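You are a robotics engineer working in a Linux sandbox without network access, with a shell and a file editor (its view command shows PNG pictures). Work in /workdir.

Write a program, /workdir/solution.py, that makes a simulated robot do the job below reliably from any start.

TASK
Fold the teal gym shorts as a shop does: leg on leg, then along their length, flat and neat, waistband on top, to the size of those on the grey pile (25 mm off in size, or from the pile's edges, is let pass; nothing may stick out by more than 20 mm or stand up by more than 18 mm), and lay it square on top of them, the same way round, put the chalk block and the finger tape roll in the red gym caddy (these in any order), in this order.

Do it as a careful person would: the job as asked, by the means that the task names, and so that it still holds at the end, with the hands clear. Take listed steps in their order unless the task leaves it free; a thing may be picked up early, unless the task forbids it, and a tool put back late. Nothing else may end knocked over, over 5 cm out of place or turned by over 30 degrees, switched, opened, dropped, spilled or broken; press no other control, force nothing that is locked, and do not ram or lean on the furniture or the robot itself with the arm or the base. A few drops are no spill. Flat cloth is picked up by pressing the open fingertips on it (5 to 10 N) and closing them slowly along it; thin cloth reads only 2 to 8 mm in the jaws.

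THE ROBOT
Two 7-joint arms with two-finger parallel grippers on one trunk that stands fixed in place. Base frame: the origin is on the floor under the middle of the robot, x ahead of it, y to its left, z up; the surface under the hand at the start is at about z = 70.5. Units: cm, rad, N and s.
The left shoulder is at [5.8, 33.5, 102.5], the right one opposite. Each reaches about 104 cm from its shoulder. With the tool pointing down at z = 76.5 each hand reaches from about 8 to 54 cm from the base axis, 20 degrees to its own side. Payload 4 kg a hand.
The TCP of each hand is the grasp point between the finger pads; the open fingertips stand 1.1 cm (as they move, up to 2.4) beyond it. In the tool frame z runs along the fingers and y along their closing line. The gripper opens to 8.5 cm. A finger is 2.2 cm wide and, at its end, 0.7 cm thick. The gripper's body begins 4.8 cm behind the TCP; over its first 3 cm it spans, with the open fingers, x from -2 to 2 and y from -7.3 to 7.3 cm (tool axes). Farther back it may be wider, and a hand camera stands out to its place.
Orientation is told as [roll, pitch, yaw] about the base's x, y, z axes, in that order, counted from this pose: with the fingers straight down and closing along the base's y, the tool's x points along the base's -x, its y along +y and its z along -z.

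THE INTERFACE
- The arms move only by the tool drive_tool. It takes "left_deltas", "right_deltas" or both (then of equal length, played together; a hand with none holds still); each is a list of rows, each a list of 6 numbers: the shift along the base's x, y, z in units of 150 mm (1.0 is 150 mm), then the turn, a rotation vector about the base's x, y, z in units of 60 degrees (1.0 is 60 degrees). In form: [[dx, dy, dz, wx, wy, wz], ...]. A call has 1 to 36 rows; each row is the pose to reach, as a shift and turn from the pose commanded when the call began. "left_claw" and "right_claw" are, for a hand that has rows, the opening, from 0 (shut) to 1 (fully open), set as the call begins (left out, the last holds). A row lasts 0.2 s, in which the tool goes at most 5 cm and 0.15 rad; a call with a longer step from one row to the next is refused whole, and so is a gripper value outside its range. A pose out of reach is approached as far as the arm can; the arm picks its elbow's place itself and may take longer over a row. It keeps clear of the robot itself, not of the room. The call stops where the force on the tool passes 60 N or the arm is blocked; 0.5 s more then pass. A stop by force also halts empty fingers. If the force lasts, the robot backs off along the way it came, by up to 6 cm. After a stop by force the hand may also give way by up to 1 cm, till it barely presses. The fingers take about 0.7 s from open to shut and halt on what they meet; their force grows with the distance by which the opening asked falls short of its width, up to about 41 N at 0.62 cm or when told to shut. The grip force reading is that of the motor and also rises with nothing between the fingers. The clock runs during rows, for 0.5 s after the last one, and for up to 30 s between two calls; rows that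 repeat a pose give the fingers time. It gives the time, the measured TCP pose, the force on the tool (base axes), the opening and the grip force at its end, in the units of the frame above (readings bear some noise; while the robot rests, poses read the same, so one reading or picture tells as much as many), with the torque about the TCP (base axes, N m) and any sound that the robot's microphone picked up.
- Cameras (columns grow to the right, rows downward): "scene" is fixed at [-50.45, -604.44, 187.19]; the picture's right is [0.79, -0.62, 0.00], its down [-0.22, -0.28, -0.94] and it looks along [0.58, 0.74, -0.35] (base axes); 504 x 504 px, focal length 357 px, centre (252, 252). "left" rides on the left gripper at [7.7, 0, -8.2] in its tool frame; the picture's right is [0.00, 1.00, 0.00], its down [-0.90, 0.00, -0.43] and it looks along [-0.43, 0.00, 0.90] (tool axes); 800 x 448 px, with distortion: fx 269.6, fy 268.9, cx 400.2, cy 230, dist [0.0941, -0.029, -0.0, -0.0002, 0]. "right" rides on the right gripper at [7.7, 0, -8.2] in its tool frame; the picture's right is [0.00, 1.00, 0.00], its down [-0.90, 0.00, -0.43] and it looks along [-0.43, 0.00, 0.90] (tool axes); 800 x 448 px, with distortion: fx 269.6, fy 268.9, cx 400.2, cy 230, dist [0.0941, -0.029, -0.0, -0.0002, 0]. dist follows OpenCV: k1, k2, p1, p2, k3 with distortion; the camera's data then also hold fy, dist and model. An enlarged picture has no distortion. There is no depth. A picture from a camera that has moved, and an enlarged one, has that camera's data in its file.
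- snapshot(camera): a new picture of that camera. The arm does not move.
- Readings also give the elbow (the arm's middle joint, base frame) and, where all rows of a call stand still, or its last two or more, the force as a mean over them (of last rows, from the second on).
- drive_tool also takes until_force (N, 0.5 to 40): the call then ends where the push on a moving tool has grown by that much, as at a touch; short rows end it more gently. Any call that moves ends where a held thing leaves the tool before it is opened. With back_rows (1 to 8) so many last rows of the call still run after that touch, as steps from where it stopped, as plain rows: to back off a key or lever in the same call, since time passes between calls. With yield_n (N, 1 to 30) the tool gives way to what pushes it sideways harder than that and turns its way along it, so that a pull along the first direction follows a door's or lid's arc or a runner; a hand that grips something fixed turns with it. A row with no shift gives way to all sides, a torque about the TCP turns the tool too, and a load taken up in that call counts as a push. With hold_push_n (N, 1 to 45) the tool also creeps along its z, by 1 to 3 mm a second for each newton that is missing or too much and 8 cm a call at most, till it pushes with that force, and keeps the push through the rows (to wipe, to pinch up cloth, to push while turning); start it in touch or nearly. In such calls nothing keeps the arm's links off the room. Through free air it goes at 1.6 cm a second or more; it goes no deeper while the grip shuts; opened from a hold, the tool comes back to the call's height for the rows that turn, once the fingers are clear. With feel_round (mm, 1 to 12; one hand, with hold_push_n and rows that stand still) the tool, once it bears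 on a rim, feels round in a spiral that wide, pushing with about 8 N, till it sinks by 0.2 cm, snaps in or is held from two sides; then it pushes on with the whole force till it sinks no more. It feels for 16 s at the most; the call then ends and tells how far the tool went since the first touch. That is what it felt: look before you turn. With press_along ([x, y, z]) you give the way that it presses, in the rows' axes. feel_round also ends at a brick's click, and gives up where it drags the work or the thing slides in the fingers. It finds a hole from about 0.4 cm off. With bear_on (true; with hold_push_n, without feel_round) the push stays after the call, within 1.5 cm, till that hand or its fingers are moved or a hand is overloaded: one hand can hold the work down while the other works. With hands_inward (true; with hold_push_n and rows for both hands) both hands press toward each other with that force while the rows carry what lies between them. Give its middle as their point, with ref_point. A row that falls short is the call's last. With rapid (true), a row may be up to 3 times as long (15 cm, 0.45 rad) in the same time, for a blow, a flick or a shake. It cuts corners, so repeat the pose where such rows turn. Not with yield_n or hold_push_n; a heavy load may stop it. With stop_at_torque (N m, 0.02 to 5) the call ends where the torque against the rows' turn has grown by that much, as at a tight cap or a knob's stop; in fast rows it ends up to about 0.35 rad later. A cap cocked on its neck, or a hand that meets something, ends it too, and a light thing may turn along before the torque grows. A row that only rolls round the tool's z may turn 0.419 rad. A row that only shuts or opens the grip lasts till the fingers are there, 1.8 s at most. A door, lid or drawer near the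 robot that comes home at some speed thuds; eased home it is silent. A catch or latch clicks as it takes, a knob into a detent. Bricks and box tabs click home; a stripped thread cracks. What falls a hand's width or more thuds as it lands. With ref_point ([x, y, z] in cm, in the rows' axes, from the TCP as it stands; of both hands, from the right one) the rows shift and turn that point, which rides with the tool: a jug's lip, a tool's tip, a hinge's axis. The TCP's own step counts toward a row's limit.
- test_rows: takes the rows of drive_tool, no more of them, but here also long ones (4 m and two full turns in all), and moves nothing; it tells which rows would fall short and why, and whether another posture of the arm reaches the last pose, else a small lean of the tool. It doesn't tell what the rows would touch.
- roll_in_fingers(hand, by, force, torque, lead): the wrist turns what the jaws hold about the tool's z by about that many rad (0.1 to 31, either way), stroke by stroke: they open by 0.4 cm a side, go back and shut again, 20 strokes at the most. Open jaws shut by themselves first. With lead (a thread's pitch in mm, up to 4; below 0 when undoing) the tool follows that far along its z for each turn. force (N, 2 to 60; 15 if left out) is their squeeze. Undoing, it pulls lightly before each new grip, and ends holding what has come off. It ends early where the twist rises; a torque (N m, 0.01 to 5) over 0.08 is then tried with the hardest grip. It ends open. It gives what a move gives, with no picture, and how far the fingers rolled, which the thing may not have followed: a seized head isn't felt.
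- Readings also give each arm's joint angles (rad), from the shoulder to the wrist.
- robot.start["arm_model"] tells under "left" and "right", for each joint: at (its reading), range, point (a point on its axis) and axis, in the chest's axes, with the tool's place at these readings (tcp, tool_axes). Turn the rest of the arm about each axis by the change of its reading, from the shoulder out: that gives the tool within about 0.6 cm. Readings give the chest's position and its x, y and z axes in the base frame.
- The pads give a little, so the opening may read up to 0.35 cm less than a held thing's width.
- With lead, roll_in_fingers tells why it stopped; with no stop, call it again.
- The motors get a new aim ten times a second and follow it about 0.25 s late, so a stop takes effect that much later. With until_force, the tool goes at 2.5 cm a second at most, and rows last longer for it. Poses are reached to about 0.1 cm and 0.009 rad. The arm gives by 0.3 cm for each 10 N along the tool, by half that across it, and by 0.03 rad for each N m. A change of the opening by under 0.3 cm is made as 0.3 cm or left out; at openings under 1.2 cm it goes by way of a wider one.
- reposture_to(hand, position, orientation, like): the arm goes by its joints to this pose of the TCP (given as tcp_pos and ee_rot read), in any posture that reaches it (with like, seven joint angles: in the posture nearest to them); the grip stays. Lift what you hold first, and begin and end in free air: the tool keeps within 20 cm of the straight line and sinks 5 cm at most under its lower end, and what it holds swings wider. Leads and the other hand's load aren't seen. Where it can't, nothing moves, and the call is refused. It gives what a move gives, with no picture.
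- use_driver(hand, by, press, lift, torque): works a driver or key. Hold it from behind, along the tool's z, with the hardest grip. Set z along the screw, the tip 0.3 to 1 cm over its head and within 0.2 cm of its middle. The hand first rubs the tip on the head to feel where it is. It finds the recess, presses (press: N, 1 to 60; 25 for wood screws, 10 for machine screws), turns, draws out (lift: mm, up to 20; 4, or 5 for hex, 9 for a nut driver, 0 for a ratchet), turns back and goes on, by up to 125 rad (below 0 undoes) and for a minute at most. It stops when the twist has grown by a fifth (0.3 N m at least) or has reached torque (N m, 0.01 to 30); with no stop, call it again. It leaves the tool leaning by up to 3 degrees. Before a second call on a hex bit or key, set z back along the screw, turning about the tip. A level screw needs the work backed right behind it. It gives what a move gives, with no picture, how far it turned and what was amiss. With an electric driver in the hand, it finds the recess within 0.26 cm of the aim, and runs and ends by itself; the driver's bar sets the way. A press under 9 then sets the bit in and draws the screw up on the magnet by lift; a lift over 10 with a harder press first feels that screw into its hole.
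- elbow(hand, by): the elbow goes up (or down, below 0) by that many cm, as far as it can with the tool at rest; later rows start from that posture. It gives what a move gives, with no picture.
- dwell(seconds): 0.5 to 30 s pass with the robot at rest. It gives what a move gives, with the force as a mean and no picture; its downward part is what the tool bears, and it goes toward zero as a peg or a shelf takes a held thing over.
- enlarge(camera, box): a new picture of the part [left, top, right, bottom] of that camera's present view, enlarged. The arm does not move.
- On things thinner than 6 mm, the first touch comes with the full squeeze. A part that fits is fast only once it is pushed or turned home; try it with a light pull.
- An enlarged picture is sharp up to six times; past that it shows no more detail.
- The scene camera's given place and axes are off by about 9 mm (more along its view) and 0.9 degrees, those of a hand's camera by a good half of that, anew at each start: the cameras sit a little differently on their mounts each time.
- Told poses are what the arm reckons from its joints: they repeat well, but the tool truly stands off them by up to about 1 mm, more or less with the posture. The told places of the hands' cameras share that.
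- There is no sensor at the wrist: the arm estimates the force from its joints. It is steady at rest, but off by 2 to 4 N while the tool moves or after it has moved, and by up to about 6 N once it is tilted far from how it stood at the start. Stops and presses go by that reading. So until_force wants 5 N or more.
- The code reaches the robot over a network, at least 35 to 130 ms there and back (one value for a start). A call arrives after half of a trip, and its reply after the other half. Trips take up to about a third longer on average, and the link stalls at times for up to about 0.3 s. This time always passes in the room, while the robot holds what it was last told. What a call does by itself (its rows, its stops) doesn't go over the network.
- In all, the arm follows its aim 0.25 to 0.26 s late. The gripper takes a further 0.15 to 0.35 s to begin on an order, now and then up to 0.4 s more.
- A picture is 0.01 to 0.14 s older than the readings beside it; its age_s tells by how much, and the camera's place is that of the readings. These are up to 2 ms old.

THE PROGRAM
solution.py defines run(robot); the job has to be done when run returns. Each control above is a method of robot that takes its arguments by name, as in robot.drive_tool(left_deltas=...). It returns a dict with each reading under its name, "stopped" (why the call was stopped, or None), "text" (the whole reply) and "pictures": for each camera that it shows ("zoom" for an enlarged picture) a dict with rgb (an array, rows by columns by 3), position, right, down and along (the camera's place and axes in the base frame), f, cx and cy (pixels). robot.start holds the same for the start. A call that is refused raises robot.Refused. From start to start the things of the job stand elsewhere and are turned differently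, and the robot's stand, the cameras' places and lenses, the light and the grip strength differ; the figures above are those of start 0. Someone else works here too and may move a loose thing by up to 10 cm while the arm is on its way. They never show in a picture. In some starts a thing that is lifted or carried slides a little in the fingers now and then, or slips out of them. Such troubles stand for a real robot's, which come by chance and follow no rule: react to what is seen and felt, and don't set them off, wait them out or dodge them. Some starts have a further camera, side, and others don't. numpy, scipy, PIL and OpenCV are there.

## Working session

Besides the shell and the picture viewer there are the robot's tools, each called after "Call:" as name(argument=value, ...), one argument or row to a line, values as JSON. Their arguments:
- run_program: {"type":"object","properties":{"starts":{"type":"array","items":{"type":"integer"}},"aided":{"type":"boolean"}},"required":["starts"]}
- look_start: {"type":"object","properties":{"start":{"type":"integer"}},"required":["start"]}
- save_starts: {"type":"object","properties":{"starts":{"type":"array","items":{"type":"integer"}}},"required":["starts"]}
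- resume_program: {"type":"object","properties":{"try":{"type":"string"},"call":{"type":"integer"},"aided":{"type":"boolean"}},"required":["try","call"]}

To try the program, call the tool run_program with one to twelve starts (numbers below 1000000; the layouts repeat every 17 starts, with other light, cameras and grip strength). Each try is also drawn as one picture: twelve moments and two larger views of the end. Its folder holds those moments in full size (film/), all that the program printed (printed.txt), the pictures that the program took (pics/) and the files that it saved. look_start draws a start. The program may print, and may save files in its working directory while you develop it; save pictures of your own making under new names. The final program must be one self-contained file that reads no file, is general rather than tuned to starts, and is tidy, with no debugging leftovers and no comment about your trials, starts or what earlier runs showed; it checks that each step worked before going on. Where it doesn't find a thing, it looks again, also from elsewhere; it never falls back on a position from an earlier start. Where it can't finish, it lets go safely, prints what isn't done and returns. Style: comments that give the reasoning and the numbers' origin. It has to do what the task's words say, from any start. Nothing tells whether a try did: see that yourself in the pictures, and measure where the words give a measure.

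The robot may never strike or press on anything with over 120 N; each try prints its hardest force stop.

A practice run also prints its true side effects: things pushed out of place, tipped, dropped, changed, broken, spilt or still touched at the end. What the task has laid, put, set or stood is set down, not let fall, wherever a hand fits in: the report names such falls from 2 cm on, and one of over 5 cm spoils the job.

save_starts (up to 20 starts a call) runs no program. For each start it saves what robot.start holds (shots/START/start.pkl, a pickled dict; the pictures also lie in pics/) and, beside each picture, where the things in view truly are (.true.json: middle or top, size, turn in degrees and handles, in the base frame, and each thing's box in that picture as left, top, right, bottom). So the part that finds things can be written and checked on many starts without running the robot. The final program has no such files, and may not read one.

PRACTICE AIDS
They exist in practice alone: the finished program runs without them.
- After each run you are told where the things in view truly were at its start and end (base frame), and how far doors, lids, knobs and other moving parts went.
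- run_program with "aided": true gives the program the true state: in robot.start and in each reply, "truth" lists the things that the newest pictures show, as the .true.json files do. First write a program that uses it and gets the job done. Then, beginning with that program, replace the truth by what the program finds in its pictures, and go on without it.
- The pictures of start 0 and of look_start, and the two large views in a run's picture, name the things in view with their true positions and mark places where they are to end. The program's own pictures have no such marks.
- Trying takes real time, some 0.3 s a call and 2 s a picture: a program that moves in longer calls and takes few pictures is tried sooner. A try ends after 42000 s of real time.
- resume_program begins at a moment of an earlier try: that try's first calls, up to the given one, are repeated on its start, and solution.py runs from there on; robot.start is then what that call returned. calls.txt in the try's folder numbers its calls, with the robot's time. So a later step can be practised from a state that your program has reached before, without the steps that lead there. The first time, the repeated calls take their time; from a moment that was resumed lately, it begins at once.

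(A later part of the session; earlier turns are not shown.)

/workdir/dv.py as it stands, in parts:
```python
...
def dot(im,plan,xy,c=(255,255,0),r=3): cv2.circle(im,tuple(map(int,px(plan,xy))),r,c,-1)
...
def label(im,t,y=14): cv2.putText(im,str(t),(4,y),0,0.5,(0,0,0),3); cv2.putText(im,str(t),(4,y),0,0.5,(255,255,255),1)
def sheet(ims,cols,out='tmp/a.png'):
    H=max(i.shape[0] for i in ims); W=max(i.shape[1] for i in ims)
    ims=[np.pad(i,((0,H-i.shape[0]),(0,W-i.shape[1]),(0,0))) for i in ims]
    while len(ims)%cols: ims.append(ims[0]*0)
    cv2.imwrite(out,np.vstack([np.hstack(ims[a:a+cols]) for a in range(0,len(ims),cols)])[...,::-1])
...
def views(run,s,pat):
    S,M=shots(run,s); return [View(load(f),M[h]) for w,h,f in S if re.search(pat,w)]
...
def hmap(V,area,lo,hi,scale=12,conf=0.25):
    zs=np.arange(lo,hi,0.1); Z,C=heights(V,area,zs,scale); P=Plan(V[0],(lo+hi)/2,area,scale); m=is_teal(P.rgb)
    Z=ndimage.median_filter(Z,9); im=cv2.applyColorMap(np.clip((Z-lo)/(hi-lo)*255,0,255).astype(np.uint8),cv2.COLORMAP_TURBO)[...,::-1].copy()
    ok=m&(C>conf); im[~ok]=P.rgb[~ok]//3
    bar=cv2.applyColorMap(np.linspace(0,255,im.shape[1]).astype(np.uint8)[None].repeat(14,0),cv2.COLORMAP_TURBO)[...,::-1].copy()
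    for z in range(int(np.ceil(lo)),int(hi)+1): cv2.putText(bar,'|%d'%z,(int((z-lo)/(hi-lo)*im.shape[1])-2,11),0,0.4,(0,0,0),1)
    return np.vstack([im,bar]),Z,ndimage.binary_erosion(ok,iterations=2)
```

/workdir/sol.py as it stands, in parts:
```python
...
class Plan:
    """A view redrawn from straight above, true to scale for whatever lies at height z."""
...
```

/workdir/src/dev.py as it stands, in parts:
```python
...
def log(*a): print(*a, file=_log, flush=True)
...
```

```bash
cd /workdir; cat src/p3_job.py; cat src/dev.py; cat mk.sh; cat x2.py
```

```text
# ----------------------------------------------------------------------------------------- the job

class Job:
    def __init__(self, robot):
        self.robot = robot
        self.arms = Arms(robot)
        self.pile = self.caddy = None
        self.lane = None            # y of the middle of the free strip of table

    # -- looking

    def over(self, hand, xy, z, yaw):
        """The pose at height z whose camera, 7.7 cm beside the fingers, is straight above xy."""
        return tcp_pose(hand, [*(np.asarray(xy) + 7.7 * unit(yaw)), z], yaw)

    def search(self, hand, find, xy, z, yaw, name):
        """Looks from above xy, then from places around it, which also shifts the glare on the table."""
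        for dx, dy, dz in ((0, 0, 0), (-5, -8, 4), (-5, 8, 4), (3, -3, 0), (-10, 0, 6)):
            pose = self.over(hand, np.add(xy, (dx, dy)), min(z + dz, 120), yaw)
            if length(pose - self.arms.pose[hand]) > 0.5:
                self.arms.go({hand: pose}, rest=1)
            found = find(self.arms.look(hand))
            if found is not None:
                return found
        raise Failed("the %s could not be found" % name)

    def survey(self):
        """Finds how the hand cameras sit on their mounts, then the pile, the caddy and the free strip."""
        arms = self.arms
        views = {hand: [View(self.robot.start["pictures"][hand], arms.mount[hand])] for hand in HANDS}
        # Three heights and three turns tell a camera's tilt from its shift.
        for left, right in ((([48, 38, 105], 1.5 * PI), ([46, -14, 105], -PI)),
                            (([52, 30, 112], PI), ([50, -22, 112], -PI / 2)),
                            (([48, 28, 118], PI / 2), ([44, -12, 119], 0))):
            arms.go({"left": tcp_pose("left", *left), "right": tcp_pose("right", *right)},
                    rest=1, jaws={hand: OPEN for hand in HANDS})
            for hand in HANDS:
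                arms.unwind(hand)
                views[hand].append(arms.look(hand))
        for hand in HANDS:
            arms.mount[hand] = camera_mount(views[hand])
        self.pile = self.search("left", find_pile, (48, 20.3), 118, PI / 2, "grey pile")
        self.caddy = self.search("left", find_caddy, (48, 20.3), 118, PI / 2, "red caddy")
        # The open shorts are up to 54 cm wide and have to clear the tray (35 cm) and the caddy.
        self.lane = min(self.pile.centre[1] - 17.5, self.caddy.centre[1] - 8.5) - 30

    def view_lane(self):
        """The shorts as they lie in the free strip, seen by the right hand with the left one aside."""
        arms = self.arms
        # This lean sets the camera upright, so that it takes in the whole strip.
        eye = tcp_pose("right", [52, self.lane - 6, 119], -PI / 2, (0, 0.3))
        aside = self.over("left", [max(self.pile.centre[0], 44), self.pile.centre[1] + 8], 110,
                          np.clip(arms.pose["left"][3], PI, 1.5 * PI))
        arms.go(arms.raised(7), {"left": aside, "right": eye}, rest=1)
        arms.set_jaws({hand: OPEN for hand in HANDS})
        for hand in HANDS:
            arms.unwind(hand)
        return Cloth(arms.look("right"), TABLE + 1.5)

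    # -- handling cloth

    def pinch(self, spots, z=TABLE):
        """Presses the open fingertips on the cloth and shuts them; spots: hand -> (xy, yaw, opening, lean)."""
        arms = self.arms
        down = {hand: tip_pose(hand, [*xy, z + 1.0], yaw, lean, opening)
                for hand, (xy, yaw, opening, lean) in spots.items()}
        jaws = {hand: spot[2] for hand, spot in spots.items()}
        arms.go({hand: shifted(pose, dz=7) for hand, pose in down.items()}, jaws=jaws)
        arms.move(down)
        press = dict(hold_push_n=8, press_along=[0, 0, -1])
        arms.set_jaws(jaws, rows=5, **press)
        arms.set_jaws({hand: 0 for hand in spots}, rows=2, **press)
        self.check_hold(spots)

    def check_hold(self, hands, least=0.1):
        for hand in hands:
            if self.arms.opening(hand) < least:
                raise Failed("the %s hand does not hold the shorts" % hand)

    def draw_taut(self, most):
        """Moves the hands apart until the cloth pulls back. Returns the span between the fingertips."""
        arms = self.arms
        apart = arms.tips("left") - arms.tips("right")
        apart *= most / 2 / length(apart)
        pulled = arms.move({hand: shifted(arms.pose[hand], *(SIDE[hand] * apart)) for hand in HANDS},
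                           step=0.5, until_force=6)
        self.check_hold(HANDS)
        return length(arms.tips("left") - arms.tips("right")), bool(pulled)

    # -- the shorts

    def lift_by_corner(self):
        """The right hand takes the sharpest corner that lies toward the robot, and lets the shorts hang."""
        arms = self.arms
        heap = self.search("right", lambda view: Cloth(view, TABLE + 4) if is_teal(view.rgb).sum() > 1500 else None,
                           (36.3, -12), 119, 0, "teal shorts")
        spot = heap.centre - [9, 3]
        for _ in range(4):
            # From close above, corners on the table show true; look until the corner has stayed put.
            arms.go({"right": self.over("right", spot - [3, 0], 95, 0)}, rest=1)
            heap = Cloth(arms.look("right"), TABLE + 1.5, scale=8)
            corners = [tip + 1.4 * inward for _, tip, inward in heap.corners()
                       if tip[0] < heap.centre[0] - 4 and inward[0] > 0.3]
            seen, spot = spot, corners[0] if corners and not heap.cut_off else heap.centre - [9, 3]
            if corners and length(spot - seen) < 1:
                break
        else:
            raise Failed("no corner of the shorts lies free")
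        self.pinch({"right": (spot, 0, 4.5, None)})
        # A leg stays behind on the table. The detour drags it out from under the waist's free corner.
        top = tcp_pose("right", [42, min(self.lane + 2, -3), 121], -PI / 2, (0, 0))
        ready = tcp_pose("left", [50, top[1] + 34, 100], PI / 2, (0, -1.0))
        arms.go(arms.raised(14, ["right"]),
                {"right": tcp_pose("right", [spot[0] + 2, spot[1] - 3, 108], -0.5, (0, 0))},
                {"right": shifted(top, dy=-18), "left": shifted(ready, dz=8)})
        arms.go({"right": top, "left": ready}, step=2.5, rest=2)
        self.check_hold(["right"])

    def take_second_corner(self):
        arms = self.arms
        for attempt in range(4):
            before = None
            for _ in range(6):
                found = hanging_corner(arms.look("right"), arms.tips("right"))
                if found and before and length(found[0] - before[0]) < 0.5:
                    break
                before = found
                arms.set_jaws({"left": OPEN})
            if not found:
                raise Failed("the waist's second corner does not hang free")
            corner, azimuth = found
            azimuth = np.clip(azimuth, 0.95, 1.75)      # the ways by which the left arm can come in
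            outward = np.array([*unit(azimuth), 0])
            grasp = tip_pose("left", corner - 2.8 * outward + [0, 0, 0.6 + 0.5 * attempt], azimuth,
                             -1.1 * outward[:2])
            clear = shifted(grasp, *(10 * outward + [0, 0, 3]))
            arms.go({"left": clear}, {"left": grasp}, step=3)
            arms.set_jaws({"left": 0})
            if arms.opening("left") >= 0.1:
                return
            arms.set_jaws({"left": OPEN})
            arms.go({"left": shifted(clear, *(10 * outward))}, step=3)
            self.check_hold(["right"])
        raise Failed("the waist's second corner could not be taken")

    def lay_open(self):
        """Stretches the waist between the hands and draws the shorts out on the table, hems first."""
        arms = self.arms

        def waist_at(x, z, span):
            poses = {}
            for hand in HANDS:
                point = np.array([x, self.lane + SIDE[hand] * span / 2, z])
                inward = [0, -0.2 * SIDE[hand]]
                lean = least_lean(hand, point + [0, 0, 2.4]) * [1, 0.5 if hand == "left" else 1] + inward
                poses[hand] = tip_pose(hand, point, SIDE[hand] * PI / 2, lean)
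            return poses

        arms.go(waist_at(36, 120, 29))
        span, pulled = self.draw_taut(9)
        if not pulled or span < WAIST - 5:
            raise Failed("the hands do not hold the two corners of the waist")
        # The hems, 46 cm from the waist, must land on the table, whose edge is just before the tray.
        far = np.clip(self.pile.centre[0] + 28.5, 74, 77.5)
        arms.go(waist_at(far - 48, 118, span - SLACK), waist_at(far - 24, 95, span - SLACK),
                waist_at(far - 3, 75, span - 0.8), waist_at(far, TABLE + 1.5, span - 0.8), step=3.5)
        arms.set_jaws({hand: 4 for hand in HANDS})

    def leg_on_leg(self, spread):
        """Lifts the shorts by their middle line, so that the legs fall together, and lays them over."""
        arms = self.arms
        inseams, gap = spread.inseams()
        waist = spread.waist - 3 * spread.ahead
        arms.go({"left": tcp_pose("left", [inseams[0], inseams[1] + 8, 92], PI),
                 "right": tcp_pose("right", [waist[0] - 6, waist[1] - 6, 92], -0.1, (0.2, 0))})
        self.pinch({"left": (inseams, PI + spread.turn, min(gap + 5.5, OPEN), None),
                    "right": (waist, min(spread.turn, 0.15), 5.5, least_lean("right", [*waist, 73], spread.ahead))})
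        far, fold = waist[0], self.lane + 15

        def middle_at(y, z, span):
            return {"left": tip_pose("left", [far - span, y, z], PI), "right": tip_pose("right", [far, y, z], 0)}

        span = length(waist - inseams)
        arms.go(arms.raised(10), middle_at(fold - 20, 101, span), middle_at(fold - 30, 100, span), step=3.5)
        span = self.draw_taut(6)[0] - 0.5
        arms.go(middle_at(fold - 30, 96, span), middle_at(fold - 3, 73.5, span),
                middle_at(fold, TABLE + 1.3, span), step=3)
        arms.set_jaws({hand: 3.5 for hand in HANDS})

    def fold_onto_pile(self, halved):
        """Lifts the shorts across their length, so that they fall in two, and lays them on the pile."""
        arms = self.arms
        self.pile = pile = self.search("left", find_pile, [max(self.pile.centre[0], 44), self.pile.centre[1] + 8],
                                       110, 1.5 * PI, "grey pile")
        outer = -halved.cloth.span(halved.at(FOLD_LINE, 0), halved.left)[0]
        grips = {"left": (FOLD_LINE - FOLD_SKEW, 2.5), "right": (FOLD_LINE + FOLD_SKEW, outer - 3)}
        yaws = {"left": 1.5 * PI, "right": -PI / 2}
        arms.go({hand: tcp_pose(hand, [*halved.at(*grips[hand]) + [0, 5 * SIDE[hand]], 92], yaws[hand])
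                 for hand in HANDS})
        self.pinch({hand: (halved.at(*grips[hand]), yaws[hand] + halved.turn, FOLD_PINCH, (0, -0.22 * SIDE[hand]))
                    for hand in HANDS})

        def fold_at(ahead, height):
            """The hands so far ahead of their last place and so high over the pile."""
            poses = {}
            for hand, (below, inward) in grips.items():
                xy = pile.at(pile.size[0] / 2 - below + NOSE + ahead, pile.size[1] / 2 - 0.5 - inward)
                point = np.array([*xy, PILE_TOP + height])
                if height < 10:
                    lean = -0.42 * SIDE[hand] * pile.left       # near the trunk the wrists need room
                else:
                    lean = 0.25 * pile.ahead if hand == "left" else None
                poses[hand] = tip_pose(hand, point, yaws[hand] + pile.turn, lean)
            return poses

        hanging = FOLD_LINE - NOSE
        arms.go(arms.raised(15), arms.raised(31), fold_at(hanging, hanging + 4), step=3.5, rest=2)
        self.check_hold(HANDS)
        arms.go(fold_at(hanging, hanging - 1), fold_at(2.5, 3), fold_at(0, 1.6), step=2.5)
        arms.set_jaws({hand: 3.5 for hand in HANDS})
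        if IRON:
            arms.go(fold_at(-IRON, 2.0), step=1.5)

    def view_pile(self):
        arms = self.arms
        watch = self.watch_pose()
        eye = self.over("left", [max(self.pile.centre[0], 40), self.pile.centre[1] + 7], 110, 1.5 * PI)
        arms.go(arms.raised(8), {"left": eye, "right": watch}, rest=1)
        arms.set_jaws({hand: OPEN for hand in HANDS})
        packet = Cloth(arms.look("left"), PILE_TOP + 1.5, around(self.pile.centre, 35), scale=8)
        return Box(packet.outline, self.pile.turn)

    def fold_shorts(self):
        self.lift_by_corner()
        self.take_second_corner()
        self.lay_open()
        self.leg_on_leg(Spread(self.view_lane()))
        self.fold_onto_pile(Halved(self.view_lane()))
        self.view_pile()

    # -- the chalk and the tape

    def watch_pose(self):
        """From here the right camera sees the caddy and the things beside it, past the left hand."""
        return tcp_pose("right", [self.caddy.centre[0] - 12, self.caddy.centre[1] - 24, 106], -0.1)

    def see_caddy(self):
        self.caddy = find_caddy(self.arms.look("right")) or self.caddy
        return self.caddy

    def in_caddy(self, thing):
        return (np.abs(self.caddy.offset(thing.centre)) < self.caddy.size / 2 - 1.5).all()

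    def find_thing(self, name, find):
        """The thing, seen from straight above, where its sides do not show."""
        arms = self.arms
        area = around(self.caddy.centre + [0, 15], 40)
        thing = self.search("left", lambda view: find(view, area), self.caddy.centre + [-4, 2], 104, PI / 2, name)
        return self.search("left", lambda view: find(view, area), thing.centre, 90, PI / 2, name)

    def pick(self, thing, find, height):
        """Takes the thing by its sides and lifts it clear of the caddy's rim. Returns whether it is held."""
        arms = self.arms
        yaw = PI / 2 + thing.turn
        lean = least_lean("left", [*thing.centre, TABLE + 3])
        # The fingertips go 0.7 cm short of the table, so that the pads take most of the height.
        grasp = tip_pose("left", [*thing.centre, TABLE + 0.7], yaw, lean, THING_WIDTH)
        arms.go({"left": shifted(grasp, dz=height + 4)}, jaws={"left": THING_WIDTH + 2.6}, rest=1)
        still = find(arms.look("left"), around(thing.centre, 8))
        if still is None or length(still.centre - thing.centre) > 1.0:
            return False
        arms.go({"left": shifted(grasp, dz=height - 0.3)})
        if arms.move({"left": grasp}, step=0.5, until_force=8):
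            arms.go(arms.raised(6, ["left"]))
            return False
        arms.set_jaws({"left": THING_WIDTH - 0.4})
        arms.go({"left": shifted(grasp, dz=CADDY_RIM - TABLE + 1.5)}, step=2.5)
        return True

    def stow(self, name, find, height, slot):
        """Sets the thing down in one half of the caddy; slot is -1 for its right half, 1 for the left."""
        arms = self.arms
        for _ in range(5):
            arms.go({"right": self.watch_pose()}, jaws={"right": OPEN})
            self.see_caddy()
            thing = self.find_thing(name, find)
            if self.in_caddy(thing):
                return
            if not self.pick(thing, find, height):
                continue
            lean = arms.pose["left"][4:]
            for _ in range(3):
                caddy = self.see_caddy()
                # The caddy is 16.2 cm long inside: 3.9 leaves 1.7 cm to the wall and 2.8 between the things.
                place = tip_pose("left", [*caddy.at(0, 3.9 * slot), CADDY_FLOOR + 0.7], PI / 2 + caddy.turn,
                                 lean, THING_WIDTH)
                if length((place - arms.pose["left"])[:2]) < 0.8:
                    break
                arms.go({"left": shifted(place, dz=CADDY_RIM - CADDY_FLOOR + 1.5)}, step=2.5)
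            arms.go({"left": shifted(place, dz=1.5)}, step=1.5)
            arms.move({"left": shifted(place, dz=-0.5)}, step=0.5, until_force=6)
            arms.set_jaws({"left": THING_WIDTH + 1.0})
            arms.go(arms.raised(9, ["left"]), step=2.5)
            arms.set_jaws({"left": OPEN})
        raise Failed("the %s could not be put in the caddy" % name)


def run(robot):
    job = Job(robot)
    job.survey()
    job.fold_shorts()
    job.stow("chalk block", find_chalk, CHALK_HEIGHT, -1)
    job.stow("tape roll", find_tape, TAPE_HEIGHT, 1)


# ================================================================= development hooks
import time, sys, traceback
np.set_printoptions(suppress=True, precision=2, linewidth=200)
_log = open('log.txt', 'w')
def log(*a): print(*a, file=_log, flush=True)
_known = {}
_calls = [0]
class Spy:
    def __init__(s, robot): s._r = robot; s.start = robot.start; s.Refused = robot.Refused; s.take(robot.start)
    def take(s, rep):
        t = rep.get('truth') or []
        for x in (t['things'] if isinstance(t, dict) else t):
            if x['name'] == 'folded gym shorts' and x['centre'][2] < 72.5: continue
            _known[x['name']] = x
    def __getattr__(s, name):
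        def call(**k):
            rep = getattr(s._r, name)(**k); s.take(rep); _calls[0] += 1
            f = sys._getframe(1); who = []
            while f:
                if isinstance(f.f_locals.get('self'), Job) or f.f_code.co_name.startswith('dev_'): who.append('%s:%d' % (f.f_code.co_name, f.f_lineno))
                f = f.f_back
            txt = '%3d %s %s' % (_calls[0], name[:5] + ('-' + k['camera'][0] if 'camera' in k else ''), '<'.join(who[:2]))
            if name in ('drive_tool', 'reposture_to', 'dwell'):
                txt += ' t=%.0f' % rep['clock']
                for h in HANDS:
                    if h + '_deltas' in k or k.get('hand') == h:
                        txt += ' %s%s w%.2f g%.0f F%s q%s' % (h[0].upper(), np.round(rep[h + '_tcp_pos'], 1), rep[h + '_grip_width'], rep[h + '_finger_force'], np.round(rep[h + '_contact_force']).astype(int), np.round(rep[h + '_joint angles'], 1))
                if rep['stopped']: txt += ' STOP ' + rep['stopped'][:70]
                for line in rep['text'].split('\n'):
                    if 'short' in line and 'shorts' not in line or 'sound' in line or 'heard' in line: txt += ' !! ' + line[:150]
            log(' '.join(txt.split()))
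            return rep
        return call
def teal_truth():
    t = _known.get('teal gym shorts')
    return t and ' '.join(str(t[k]).replace(' ', '') for k in ('own_corners', 'neck', 'lies_open', 'top_z', 'corners'))
def show(x):
    if isinstance(x, Box): return 'Box(%s %s %.1f)' % (x.centre, x.size, np.degrees(x.turn))
    if isinstance(x, Cloth): return 'Cloth(%s area %.0f cut %s)' % (x.centre, x.area, x.cut_off)
    return str(x)
def traced(owner, name):
    inner = owner[name] if isinstance(owner, dict) else getattr(owner, name)
    def outer(*a, **k):
        r = inner(*a, **k); log('  >>', name, show(r)); return r
    if isinstance(owner, dict): owner[name] = outer
    else: setattr(owner, name, outer)
for _n in ('find_pile', 'find_caddy', 'find_chalk', 'find_tape', 'hanging_corner'): traced(globals(), _n)
for _n in ('draw_taut', 'view_lane', 'view_pile'): traced(Job, _n)
traced(Spread, 'inseams')
def staged(name):
    inner = getattr(Job, name)
    def outer(*a, **k):
        try: return inner(*a, **k)
        finally: log('==', name, teal_truth())
    setattr(Job, name, outer)
for _n in ('lift_by_corner', 'take_second_corner', 'lay_open', 'leg_on_leg', 'fold_onto_pile', 'view_lane', 'view_pile'): staged(_n)
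_mount = camera_mount
def camera_mount(views):
    m = _mount(views); log('  >> mount', ' '.join('%.4f' % v for v in m)); return m
_run = run
def run(robot):
    t0 = time.time()
    try: (dev_main if 'dev_main' in globals() else _run)(Spy(robot))
    except Exception: log(traceback.format_exc()); print(traceback.format_exc()[-300:])
    log('real %.0f' % (time.time() - t0))
#!/bin/bash
# mk.sh            : final solution.py ; mk.sh dev [exp.py] : with hooks
cd /workdir; cat src/p1_core.py src/p2_see.py src/p3_job.py > sol.py
if [ -z "$1" ]; then cp sol.py solution.py; else shift; cat sol.py src/dev.py keys.py "$@" > solution.py; fi
python3 -m py_compile solution.py
def dev_stereo(job,hand,area,z,moves):
    arms=job.arms; p0=arms.pose[hand]; v=View(job.last,arms.mount[hand]) if 0 else None
    for d in moves:
        if any(d): arms.go({hand:shifted(p0,*d)},rest=1)
        v=arms.look(hand); arms.look_closer(hand,v,area,z)
def dev_measure(job):
    c=job.view_lane(); lo,hi=c.outline.min(0)-3,c.outline.max(0)+3
    dev_stereo(job,'right',(lo[0],hi[0],lo[1],hi[1]),72,[(0,0,0),(0,-12,-3)])
    return c
def dev_main(robot):
    global SLACK,IRON,FOLD_PINCH,LEG_PINCH
    I=which(robot); k=VAR.index(I)
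    SLACK=(0.8,1.6,2.4)[k%3]; IRON=(0,4)[k//3%2]; FOLD_PINCH=(8.5,7)[k//6]
    log('VAR',I,SLACK,IRON,FOLD_PINCH)
    job=Job(robot); arms=job.arms
    job.survey(); job.lift_by_corner(); job.take_second_corner(); job.lay_open()
    s=Spread(dev_measure(job)); log('SPREAD',s.width,s.length,s.turn,s.waist,s.corners,s.cloth.area)
    job.leg_on_leg(s)
    h=Halved(dev_measure(job)); log('HALVED',show(h.box),h.origin,h.cloth.area)
    job.fold_onto_pile(h)
    b=job.view_pile(); log('PACKET',job.pile.offset(b.centre),b.size,job.pile.size)
    dev_stereo(job,'left',around(job.pile.centre,19),76,[(0,0,0),(10,0,-2),(5,-8,-2)])
    C=job.pile.centre
    arms.go({'right':tcp_pose('right',[C[0],C[1]-30,81],-PI/2,(0,1.2))},rest=1); arms.look('right')
VAR=[0,1,2,3,4,5,6,7,8,9,10,11]
```

```bash
cd /workdir; cat dv.py; cat keys.py; ls runs 2>/dev/null; ls -d */ ; nproc
```

```text
"""offline helpers"""
import json,glob,subprocess,re,pickle
from sol import *
np.set_printoptions(suppress=True,precision=2,linewidth=200)
def load(f):
    f=f.replace('.png','')
    p=json.load(open(f+'.json')); p={k:(np.array(v) if isinstance(v,list) else v) for k,v in p.items()}
    p['rgb']=cv2.imread(f+'.png')[...,::-1].copy(); return p
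def pk(run,s,idx): return subprocess.check_output(['./pk',run,str(s),idx]).decode().split()
def truth(i):
    T={}
    for f in glob.glob(f'shots/{i%17}/pics/*.true.json'):
        for t in json.load(open(f))['things']:
            if t['name']=='folded gym shorts' and t['centre'][2]<72.5: continue
            T[t['name']]=t
    return T
def px(plan,xy): return np.round((plan.corner-np.asarray(xy)[...,:2])*plan.scale).astype(np.int32)[...,::-1]
def dot(im,plan,xy,c=(255,255,0),r=3): cv2.circle(im,tuple(map(int,px(plan,xy))),r,c,-1)
def rect(im,plan,b,c=(255,255,0),size=None):
    a,l=(b.size if size is None else np.array(size))/2
    cv2.polylines(im,[np.ascontiguousarray(px(plan,np.array([b.at(a,l),b.at(a,-l),b.at(-a,-l),b.at(-a,l)])))],True,c,1)
def label(im,t,y=14): cv2.putText(im,str(t),(4,y),0,0.5,(0,0,0),3); cv2.putText(im,str(t),(4,y),0,0.5,(255,255,255),1)
def sheet(ims,cols,out='tmp/a.png'):
    H=max(i.shape[0] for i in ims); W=max(i.shape[1] for i in ims)
    ims=[np.pad(i,((0,H-i.shape[0]),(0,W-i.shape[1]),(0,0))) for i in ims]
    while len(ims)%cols: ims.append(ims[0]*0)
    cv2.imwrite(out,np.vstack([np.hstack(ims[a:a+cols]) for a in range(0,len(ims),cols)])[...,::-1])
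def pics(run,s,kind=''):
    return sorted(f for f in glob.glob(f'runs/{run}_start{s}/pics/*{kind}.png') if '/000_' not in f)
def mounts(run,s):
    M=[np.array(l.split()[2:],float) for l in open(f'runs/{run}_start{s}/log.txt') if '>> mount' in l]
    return dict(zip(HANDS,M))
def shots(run,s):
    """[(who, hand, View)] in order"""
    L=[l.split() for l in open(f'runs/{run}_start{s}/log.txt') if re.match(r'\d+ (snaps|enlar)-',l)]
    M=mounts(run,s); F=pics(run,s); assert len(L)==len(F),(len(L),len(F))
    return [(l[1][:5]+' '+l[2],{'l':'left','r':'right'}[l[1][-1]],f) for l,f in zip(L,F)],M
def views(run,s,pat):
    S,M=shots(run,s); return [View(load(f),M[h]) for w,h,f in S if re.search(pat,w)]
def heights(V,area,zs,scale=12,win=11):
    def hp(p):
        g=np.log(p.rgb.astype(np.float32).sum(-1)+30); return cv2.GaussianBlur(g,(0,0),1.0)-cv2.GaussianBlur(g,(0,0),4)
    B=lambda a:cv2.GaussianBlur(a,(0,0),win/2)
    C=[]
    for z in zs:
        G=[hp(Plan(v,z,area,scale)) for v in V]; G=[g/np.sqrt(cv2.GaussianBlur(g*g,(0,0),3)+1e-6) for g in G]
        C.append(sum(B(a*b) for a,b in itertools.combinations(G,2))/max(1,len(V)*(len(V)-1)/2))
    C=np.array(C); return zs[C.argmax(0)],C.max(0)
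def hmap(V,area,lo,hi,scale=12,conf=0.25):
    zs=np.arange(lo,hi,0.1); Z,C=heights(V,area,zs,scale); P=Plan(V[0],(lo+hi)/2,area,scale); m=is_teal(P.rgb)
    Z=ndimage.median_filter(Z,9); im=cv2.applyColorMap(np.clip((Z-lo)/(hi-lo)*255,0,255).astype(np.uint8),cv2.COLORMAP_TURBO)[...,::-1].copy()
    ok=m&(C>conf); im[~ok]=P.rgb[~ok]//3
    bar=cv2.applyColorMap(np.linspace(0,255,im.shape[1]).astype(np.uint8)[None].repeat(14,0),cv2.COLORMAP_TURBO)[...,::-1].copy()
    for z in range(int(np.ceil(lo)),int(hi)+1): cv2.putText(bar,'|%d'%z,(int((z-lo)/(hi-lo)*im.shape[1])-2,11),0,0.4,(0,0,0),1)
    return np.vstack([im,bar]),Z,ndimage.binary_erosion(ok,iterations=2)
KEYS={0: [43.75, 61.52, 98.1], 1: [51.12, 18.41, 102.51], 2: [44.18, 12.63, 104.86], 3: [50.91, 36.63, 98.37], 4: [36.96, 68.81, 101.22], 5: [53.71, 32.33, 97.79], 6: [49.42, 22.6, 102.69], 7: [36.27, 69.12, 104.61], 8: [41.38, 19.99, 107.77], 9: [47.58, 26.27, 100.3], 10: [43.92, 13.55, 106.87], 11: [41.45, 64.3, 97.77], 12: [51.57, 35.49, 102.72], 13: [52.22, 15.05, 98.64], 14: [41.98, 63.75, 103.4], 15: [49.71, 21.85, 101.47], 16: [39.18, 66.56, 99.69]}
def which(robot): return min(KEYS,key=lambda i:np.linalg.norm(np.array(KEYS[i])-robot.start['left_tcp_pos']))
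002_start2
003_start2
004_start2
005_start2
006_start2
006_start3
006_start7
007_start2
007_start3
007_start7
008_start0
008_start1
008_start11
008_start2
008_start3
008_start4
008_start5
008_start6
008_start7
008_start9
009_start0
009_start1
009_start11
009_start2
009_start3
009_start4
009_start5
009_start6
009_start7
009_start9
010_start0
010_start3
011_start0
011_start1
011_start10
011_start11
011_start2
011_start3
011_start4
011_start5
011_start6
011_start7
011_start8
011_start9
__pycache__/
pics/
runs/
shots/
src/
start0/
tmp/
2
```

```bash
cd /workdir; cat runs/011_start0/log.txt | cut -c1-260 | sed -n 1,75p; ls runs/011_start0 runs/011_start0/pics | head -80
```

```text
VAR 0 0.8 0 8.5
1 drive survey:577<dev_main:940 t=5 L[ 48. 37.9 105.1] w8.51 g0 F[0 0 1] q[-0.2 0.3 -0.1 1.5 0. 1.3 -1.5] R[ 45.9 -14. 105. ] w8.51 g0 F[0 0 0] q[ 0.3 0.3 -0.3 1.4 0.1 1.4 -0.5]
2 snaps-l survey:581<dev_main:940
3 snaps-r survey:581<dev_main:940
4 drive survey:577<dev_main:940 t=9 L[ 52. 30.1 112. ] w8.51 g0 F[ 1 0 -1] q[-0.2 0.4 -0.4 1.2 0.2 1.6 -0.2] R[ 50.1 -22. 112. ] w8.51 g0 F[ 0 0 -1] q[-0.1 0.4 -0.5 1.2 0.2 1.6 1.2]
5 snaps-l survey:581<dev_main:940
6 snaps-r survey:581<dev_main:940
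7 drive survey:577<dev_main:940 t=12 L[ 48. 28. 118.] w8.51 g0 F[ 0 -1 0] q[-0.3 0.4 -0.8 1.1 0.3 1.8 1.2] R[ 44. -12. 119.1] w8.51 g0 F[-1 1 1] q[ 0. 0.4 -0.9 1. 0.3 1.9 2.4]
8 snaps-l survey:581<dev_main:940
9 snaps-r survey:581<dev_main:940
  >> mount -0.5860 0.3127 -0.6470 -0.0016 -0.0021 -0.0007
  >> mount -0.0489 -0.0676 0.7090 -0.0038 0.0082 0.0086
10 snaps-l search:564<survey:584
  >> find_pile Box([49.6 32.1] [27.2 30.6] 0.0)
11 snaps-l search:564<survey:585
  >> find_caddy Box([72.7 16.3] [11.6 17.4] 0.0)
12 snaps-r search:564<lift_by_corner:637
13 drive lift_by_corner:642<dev_main:940 t=16 R[ 50.8 -19. 94.9] w8.51 g0 F[0 1 1] q[-0.2 0.6 -0.8 1.5 0.5 1.2 2.4]
14 snaps-r lift_by_corner:643<dev_main:940
15 drive lift_by_corner:642<dev_main:940 t=18 R[ 51.4 -20.6 95. ] w8.51 g0 F[0 2 1] q[-0.2 0.6 -0.8 1.5 0.5 1.2 2.5]
16 snaps-r lift_by_corner:643<dev_main:940
17 drive pinch:610<lift_by_corner:651 t=19 R[ 46.8 -20.4 80.7] w4.52 g0 F[1 1 0] q[-0.2 0.7 -0.7 1.9 0.7 0.8 2.2]
18 drive pinch:611<lift_by_corner:651 t=20 R[ 46.9 -20.6 73.7] w4.52 g0 F[ 0 -1 2] q[-0.1 0.9 -0.6 1.9 0.8 0.6 2.1]
19 drive pinch:613<lift_by_corner:651 t=22 R[ 47. -20.6 73.1] w4.52 g0 F[-1 -2 5] q[-0.1 0.9 -0.5 1.9 0.8 0.6 2.1]
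20 drive pinch:614<lift_by_corner:651 t=28 R[ 47. -20.6 73.3] w0.49 g9 F[0 0 8] q[-0.1 0.9 -0.5 1.9 0.8 0.6 2.1]
21 drive lift_by_corner:655<dev_main:940 t=32 L[ 50. 13.8 108. ] w8.51 g0 F[-2 -1 -1] q[-0.8 0.7 -1. 1.7 -0.5 1. 1.7] R[ 41.8 -38.3 120.8] w0.36 g4 F[-1 2 -3] q[-0.6 0.2 -0.5 1.2 0.1 1.8 1.6]
22 drive lift_by_corner:658<dev_main:940 t=35 L[50. 13.8 99.9] w8.51 g0 F[-2 -2 0] q[-0.8 0.8 -1. 1.8 -0.5 0.9 1.8] R[ 42. -20.2 121. ] w0.36 g4 F[ 0 1 -2] q[-0.1 0.2 -0.7 1.1 0.2 1.8 1.1]
== lift_by_corner [[36.5,-17.3,74.2],[51.6,-16.3,70.9],[50.4,-16.6,85.3],[42.6,-18.0,117.3]] [45.3,-14.1,98.0] 0.17 120.0 [[38.3,-13.4,88.0],[33.1,-30.3,77.9],[58.1,-31.6,73.3],[55.5,-20.8,71.1]]
23 snaps-r take_second_corner:666<dev_main:940
  >> hanging_corner (array([ 46.07, -11.9 ,  84.51]), np.float64(1.1148994296655594))
24 drive take_second_corner:670<dev_main:940 t=36 L[50. 13.8 99.9] w8.51 g0 F[-2 -2 0] q[-0.8 0.8 -1. 1.8 -0.5 0.9 1.8]
25 snaps-r take_second_corner:666<dev_main:940
  >> hanging_corner (array([ 43.84, -11.25,  84.48]), np.float64(1.369746112887057))
26 drive take_second_corner:670<dev_main:940 t=37 L[50. 13.8 99.9] w8.51 g0 F[-2 -2 0] q[-0.8 0.8 -1. 1.8 -0.5 0.9 1.8]
27 snaps-r take_second_corner:666<dev_main:940
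  >> hanging_corner (array([ 43.25, -11.27,  84.45]), np.float64(1.4340188984731344))
28 drive take_second_corner:670<dev_main:940 t=38 L[50. 13.8 99.9] w8.51 g0 F[-2 -2 0] q[-0.8 0.8 -1. 1.8 -0.5 0.9 1.8]
29 snaps-r take_second_corner:666<dev_main:940
  >> hanging_corner (array([ 44.06, -11.34,  84.47]), np.float64(1.3438874666666514))
30 drive take_second_corner:670<dev_main:940 t=39 L[50. 13.8 99.9] w8.51 g0 F[-2 -2 0] q[-0.8 0.8 -1. 1.8 -0.5 0.9 1.8]
31 snaps-r take_second_corner:666<dev_main:940
  >> hanging_corner (array([ 44.03, -11.35,  84.46]), np.float64(1.34754623105912))
32 drive take_second_corner:679<dev_main:940 t=42 L[ 43.9 -12. 86.2] w8.51 g0 F[-2 1 1] q[-0.2 1.2 -1. 1.7 -0.5 0.4 2. ]
33 drive take_second_corner:680<dev_main:940 t=44 L[ 43.9 -12. 86.2] w0.20 g41 F[-2 0 1] q[-0.2 1.2 -1. 1.7 -0.5 0.4 2. ]
== take_second_corner [[35.0,-17.0,74.4],[51.7,-16.3,70.9],[48.5,-14.0,85.4],[42.6,-18.0,117.3]] [44.3,-13.5,98.0] 0.17 120.0 [[36.6,-13.3,88.3],[33.1,-30.3,77.9],[58.0,-31.5,73.3],[55.5,-20.8,71.1]]
34 drive lay_open:701<dev_main:940 t=46 L[ 35.8 -7.1 122.3] w0.20 g41 F[-1 -1 0] q[ 0.6 0.3 -0.5 1. 0.1 1.6 0.6] R[ 36. -37.2 122.3] w0.26 g40 F[ 3 3 -2] q[-0.7 0. -0.4 1.3 -0.2 1.9 1.8]
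35 drive draw_taut:627<lay_open:702 t=48 L[ 35.7 -5.1 122.2] w0.20 g41 F[ 0 -2 -2] q[ 0.5 0.3 -0.5 1. 0.1 1.6 0.6] R[ 36. -39.3 122.4] w0.26 g40 F[-2 4 1] q[-0.7 0.1 -0.3 1.2 -0.2 1.9 1.9] STOP stopped in row 6 (right hand): the force on the tool changed by as
  >> draw_taut (np.float64(33.11566636216772), True)
36 drive lay_open:707<dev_main:940 t=54 L[76.8 -5.3 74.2] w0.20 g41 F[-1 -1 0] q[ 0.3 1.2 -0.3 0.9 0.3 0.6 1. ] R[ 77.2 -38.7 74.5] w0.26 g40 F[-1 0 -1] q[-0.2 1.3 -0.3 0.7 0.1 1.1 1.7]
37 drive lay_open:709<dev_main:940 t=55 L[76.7 -5.2 74.2] w3.99 g0 F[-2 -1 0] q[ 0.3 1.2 -0.3 0.9 0.3 0.6 1. ] R[ 77.2 -38.8 74.4] w3.96 g0 F[ 1 -1 0] q[-0.3 1.3 -0.3 0.7 0.1 1.1 1.7]
== lay_open [[32.8,-44.4,71.3],[34.3,-3.4,71.1],[79.7,-6.8,72.0],[78.5,-36.3,72.4]] [79.8,-17.2,72.2] 0.82 75.5 [[80.2,-4.4,73.3],[36.1,0.2,71.0],[32.9,-45.8,71.7],[79.1,-38.6,71.5]]
38 drive view_lane:596<dev_measure:931 t=59 L[ 41.9 40.2 110. ] w3.99 g0 F[1 0 1] q[-0.2 0.1 0. 1.5 0. 1.5 0.2] R[ 52. -28.2 118.9] w3.96 g0 F[0 0 0] q[-0.3 0.4 -0.4 1. -0.1 1.8 1.5]
39 drive view_lane:597<dev_measure:931 t=61 L[ 41.9 40.1 110. ] w8.51 g0 F[1 0 1] q[-0.2 0.1 0. 1.5 0. 1.5 0.2] R[ 52. -28.2 118.9] w8.51 g0 F[0 1 0] q[-0.3 0.4 -0.4 1. -0.1 1.8 1.5]
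40 snaps-r view_lane:600<dev_measure:931
  >> view_lane Cloth([ 55.88 -21.61] area 1957 cut False)
== view_lane [[32.8,-44.5,71.3],[34.6,-3.2,71.2],[79.9,-5.6,70.6],[79.0,-35.5,72.5]] [80.5,-17.4,71.0] 0.84 74.6 [[36.6,0.4,70.9],[32.9,-45.8,71.7],[77.8,-39.7,71.7],[81.0,-3.4,72.1]]
41 snaps-r dev_stereo:929<dev_measure:932
42 enlar-r dev_stereo:929<dev_measure:932
43 drive dev_stereo:928<dev_measure:932 t=62 R[ 52. -40.2 116. ] w8.51 g0 F[-1 3 1] q[-0.5 0.5 -0.4 1. -0.1 1.8 1.7]
44 snaps-r dev_stereo:929<dev_measure:932
45 enlar-r dev_stereo:929<dev_measure:932
SPREAD 34.47027705139604 46.2671852873574 -0.06386651075800942 [ 79.2  -21.13] {'left': array([81.4, -4. ]), 'right': array([ 79.2, -38.4])} 1956.86
  >> inseams (array([ 45.09, -21.75]), 0.0)
46 drive leg_on_leg:716<dev_main:942 t=66 L[ 45. -13.8 92. ] w8.51 g0 F[1 0 0] q[ 0.8 0.8 -0.2 1. 0.2 1.3 -1. ] R[ 70.2 -26.9 92. ] w8.51 g0 F[1 2 1] q[-0.1 0.8 -0.5 1.2 0.5 1.1 2.6]
47 drive pinch:610<leg_on_leg:718 t=68 L[ 45.1 -21.7 80.6] w5.51 g0 F[1 0 1] q[ 0.9 1.1 -0.2 0.8 0.2 1.2 -1. ] R[ 76. -21. 80.6] w5.51 g0 F[-1 1 0] q[ 0. 1.2 -0.5 0.7 0.5 1.2 2.7]
48 drive pinch:611<leg_on_leg:718 t=70 L[ 45.1 -21.8 73.5] w5.51 g0 F[2 0 0] q[ 0.9 1.2 -0.2 0.8 0.2 1.1 -1. ] R[ 76. -20.9 73.5] w5.51 g0 F[0 0 0] q[ 0. 1.3 -0.5 0.8 0.5 1.1 2.7]
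49 drive pinch:613<leg_on_leg:718 t=71 L[ 45.1 -21.8 72.7] w5.54 g1 F[0 0 7] q[ 0.9 1.2 -0.2 0.8 0.2 1.1 -1. ] R[ 76.1 -20.9 72.8] w5.54 g1 F[-1 1 7] q[ 0. 1.3 -0.5 0.8 0.5 1.1 2.7]
50 drive pinch:614<leg_on_leg:718 t=77 L[ 45.3 -22. 73.1] w0.40 g12 F[0 0 8] q[ 0.9 1.2 -0.2 0.8 0.2 1.1 -1. ] R[ 76.2 -21. 73.3] w0.63 g32 F[0 0 8] q[ 0. 1.3 -0.5 0.8 0.5 1.1 2.7]
51 drive leg_on_leg:726<dev_main:942 t=81 L[ 44.4 -35.8 101.4] w0.40 g12 F[-1 -1 -2] q[ 1. 0.8 -0.1 0.9 0.1 0.9 -1.1] R[ 75.4 -37. 101.6] w0.59 g30 F[ 0 1 -1] q[-0.3 0.8 -0.6 0.8 0.5 1.3 3. ]
52 drive draw_taut:627<leg_on_leg:727 t=83 L[ 43.2 -35.7 101.4] w0.40 g12 F[ 1 -1 -2] q[ 1. 0.8 -0.1 0.9 0.2 0.9 -1.2] R[ 76.8 -37. 101.6] w0.59 g31 F[-3 1 -1] q[-0.2 0.9 -0.6 0.7 0.5 1.4 3. ] STOP stopped in row 5 (right hand): the force on the tool changed b
  >> draw_taut (np.float64(33.651466202558716), True)
53 drive leg_on_leg:728<dev_main:942 t=86 L[43. -7.4 74.4] w0.40 g13 F[ 0 -2 1] q[ 0.8 0.9 -0.1 1.5 0.1 0.8 -0.9] R[75.7 -7.4 74.2] w0.59 g31 F[-2 1 0] q[ 0.2 1.2 -0.5 0.8 0.5 0.9 2.6]
54 drive leg_on_leg:730<dev_main:942 t=89 L[42.9 -7.4 74.2] w3.53 g0 F[0 0 1] q[ 0.8 0.9 -0.1 1.5 0.1 0.8 -0.9] R[75.7 -7.4 74.1] w3.46 g0 F[-1 1 -1] q[ 0.2 1.2 -0.5 0.8 0.5 0.9 2.6]
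== leg_on_leg [[33.2,-30.1,71.8],[32.9,-30.6,70.8],[79.4,-19.9,72.6],[77.8,-20.1,73.6]] [80.4,-6.5,71.1] 0.46 74.9 [[80.2,-5.6,72.7],[35.0,-5.4,71.3],[33.3,-31.8,71.0],[80.4,-21.6,71.4]]
55 drive view_lane:596<dev_measure:931 t=93 L[ 41.9 40.2 110. ] w3.53 g0 F[1 1 1] q[-0.2 0.1 0. 1.5 -0. 1.5 0.2] R[ 52. -28.2 119.1] w3.46 g0 F[-1 0 1] q[-0.3 0.4 -0.4 1. -0.1 1.8 1.5]
runs/011_start0:
calls.txt
film
film.png
log.txt
pics
printed.txt
solution.py

runs/011_start0/pics:
000_left.json
000_left.png
000_right.json
000_right.png
000_scene.json
000_scene.png
003_left.json
003_left.png
004_right.json
004_right.png
006_left.json
006_left.png
007_right.json
007_right.png
010_left.json
010_left.png
011_right.json
011_right.png
012_left.json
012_left.png
013_left.json
013_left.png
014_right.json
014_right.png
016_right.json
016_right.png
019_right.json
019_right.png
028_right.json
028_right.png
030_right.json
030_right.png
032_right.json
032_right.png
034_right.json
034_right.png
036_right.json
036_right.png
049_right.json
049_right.png
050_right.json
050_right.png
051_zoom.json
051_zoom.png
053_right.json
053_right.png
054_zoom.json
054_zoom.png
071_right.json
071_right.png
072_right.json
072_right.png
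073_zoom.json
073_zoom.png
075_right.json
075_right.png
076_zoom.json
076_zoom.png
079_left.json
079_left.png
095_left.json
095_left.png
096_left.json
096_left.png
097_zoom.json
097_zoom.png
099_left.json
099_left.png
100_zoom.json
100_zoom.png
```

View /workdir/tmp/a.png

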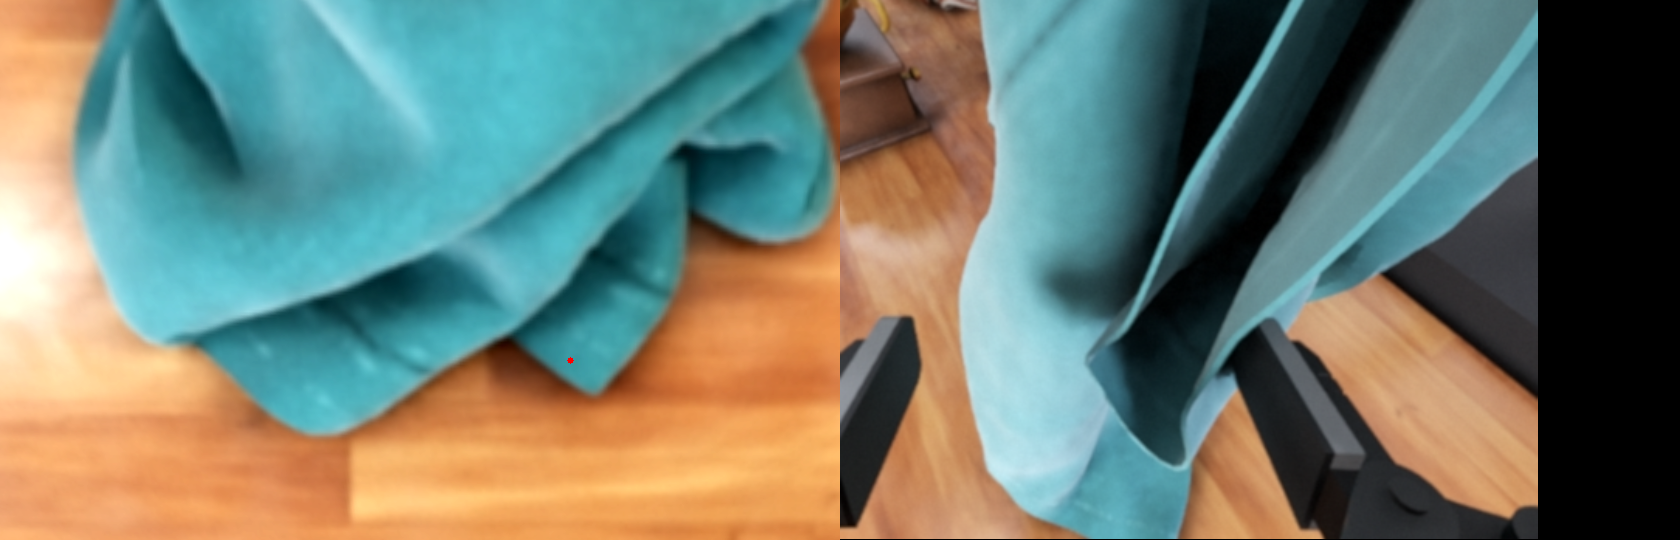

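```bash
cd /workdir; cat > t2.py <<'E'
from dv import *
import ast
ims=[]
for s in (0,2,9):
    V=views('011',s,'enlar dev_stereo:929<dev_measure')[:2]
    L=[l for l in open(f'runs/011_start{s}/log.txt') if l.startswith('== view_lane')][0].split()
    own=np.array(ast.literal_eval(L[2])); neck=ast.literal_eval(L[3]); cor=np.array(ast.literal_eval(L[6]))
    c=own[2:].mean(0); area=(c[0]-16,c[0]+5,c[1]-23,c[1]+23)
    P=Plan(V[0],71.8,area,16); im=P.rgb.copy()
    for p in own[2:]: dot(im,P,p,(255,0,0))
    for p in cor: dot(im,P,p,(255,255,0))
    dot(im,P,neck,(255,0,255)); label(im,s)
    h,Z,ok=hmap(V,area,70,75.5,16)
    ims+=[im,h]
sheet(ims,2)
E
python3 t2.py
```

```text
(no output)
```

View /workdir/tmp/a.png

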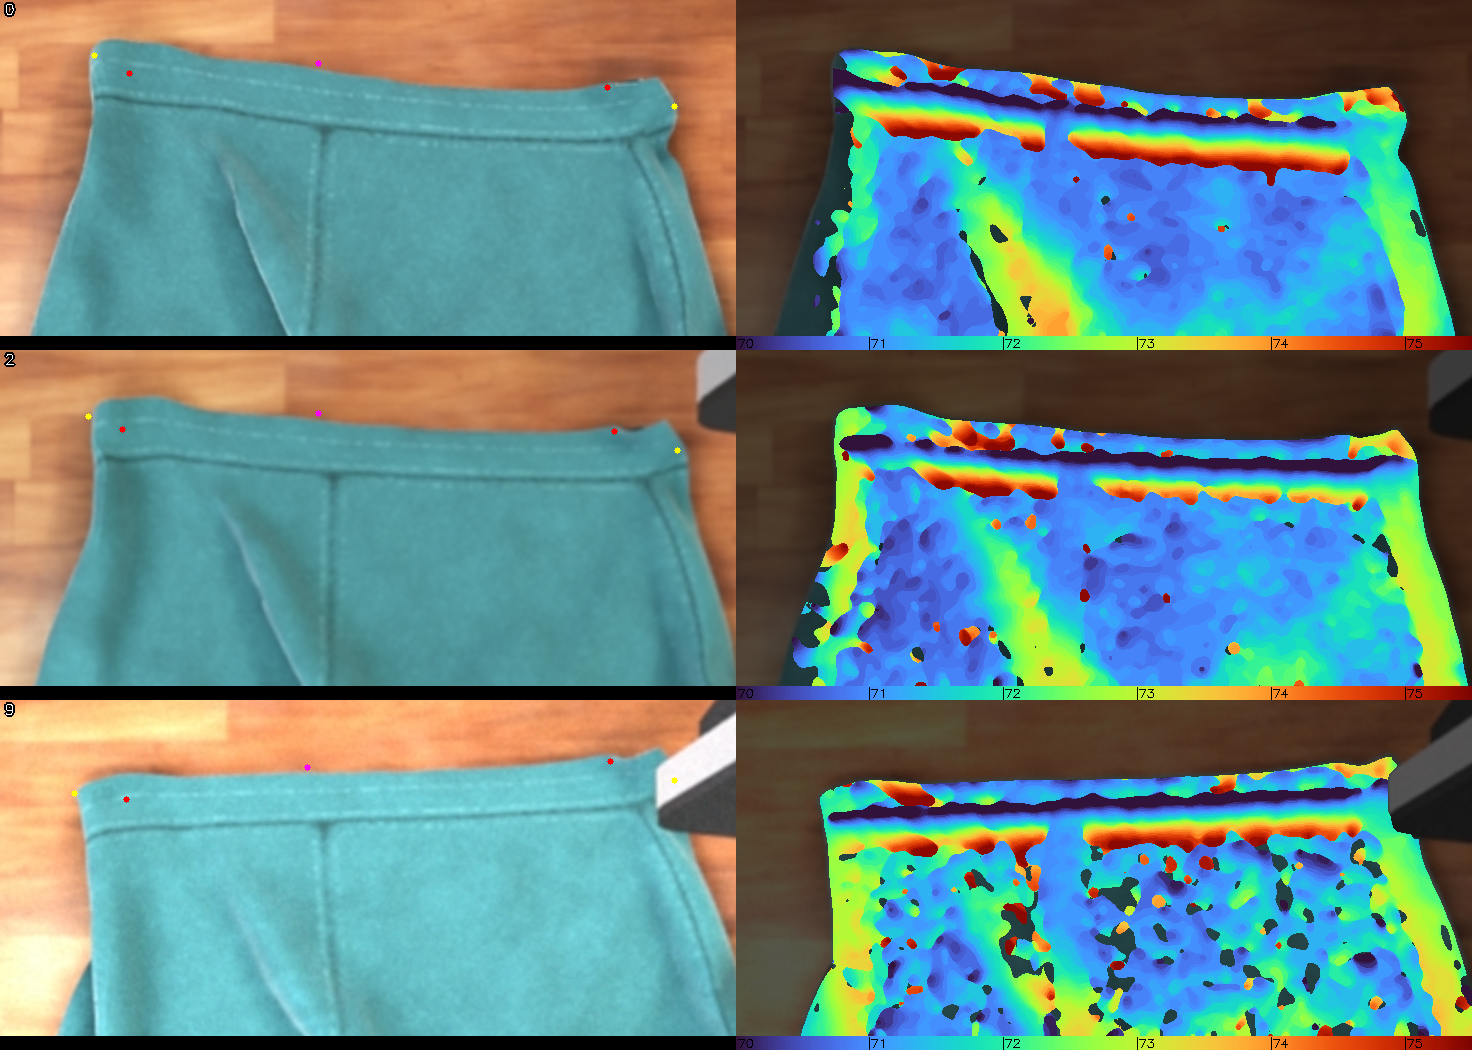

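```bash
cd /workdir; cat > t2.py <<'E'
from dv import *
import ast
ims=[]
for s in (0,2):
    V=views('011',s,'enlar dev_stereo:929<dev_measure')[:2]
    L=[l for l in open(f'runs/011_start{s}/log.txt') if l.startswith('== view_lane')][0].split()
    own=np.array(ast.literal_eval(L[2])); neck=ast.literal_eval(L[3]); cor=np.array(ast.literal_eval(L[6]))
    c=own[2:].mean(0); area=(c[0]-50,c[0]+4,c[1]-30,c[1]+28)
    P=Plan(V[0],71.5,area,12); im=P.rgb.copy()
    for p in own: dot(im,P,p,(255,0,0))
    label(im,s)
    h,Z,ok=hmap(V,area,70,75,12)
    ims+=[im,h]
sheet(ims,2)
E
python3 t2.py
```

```text
(no output)
```

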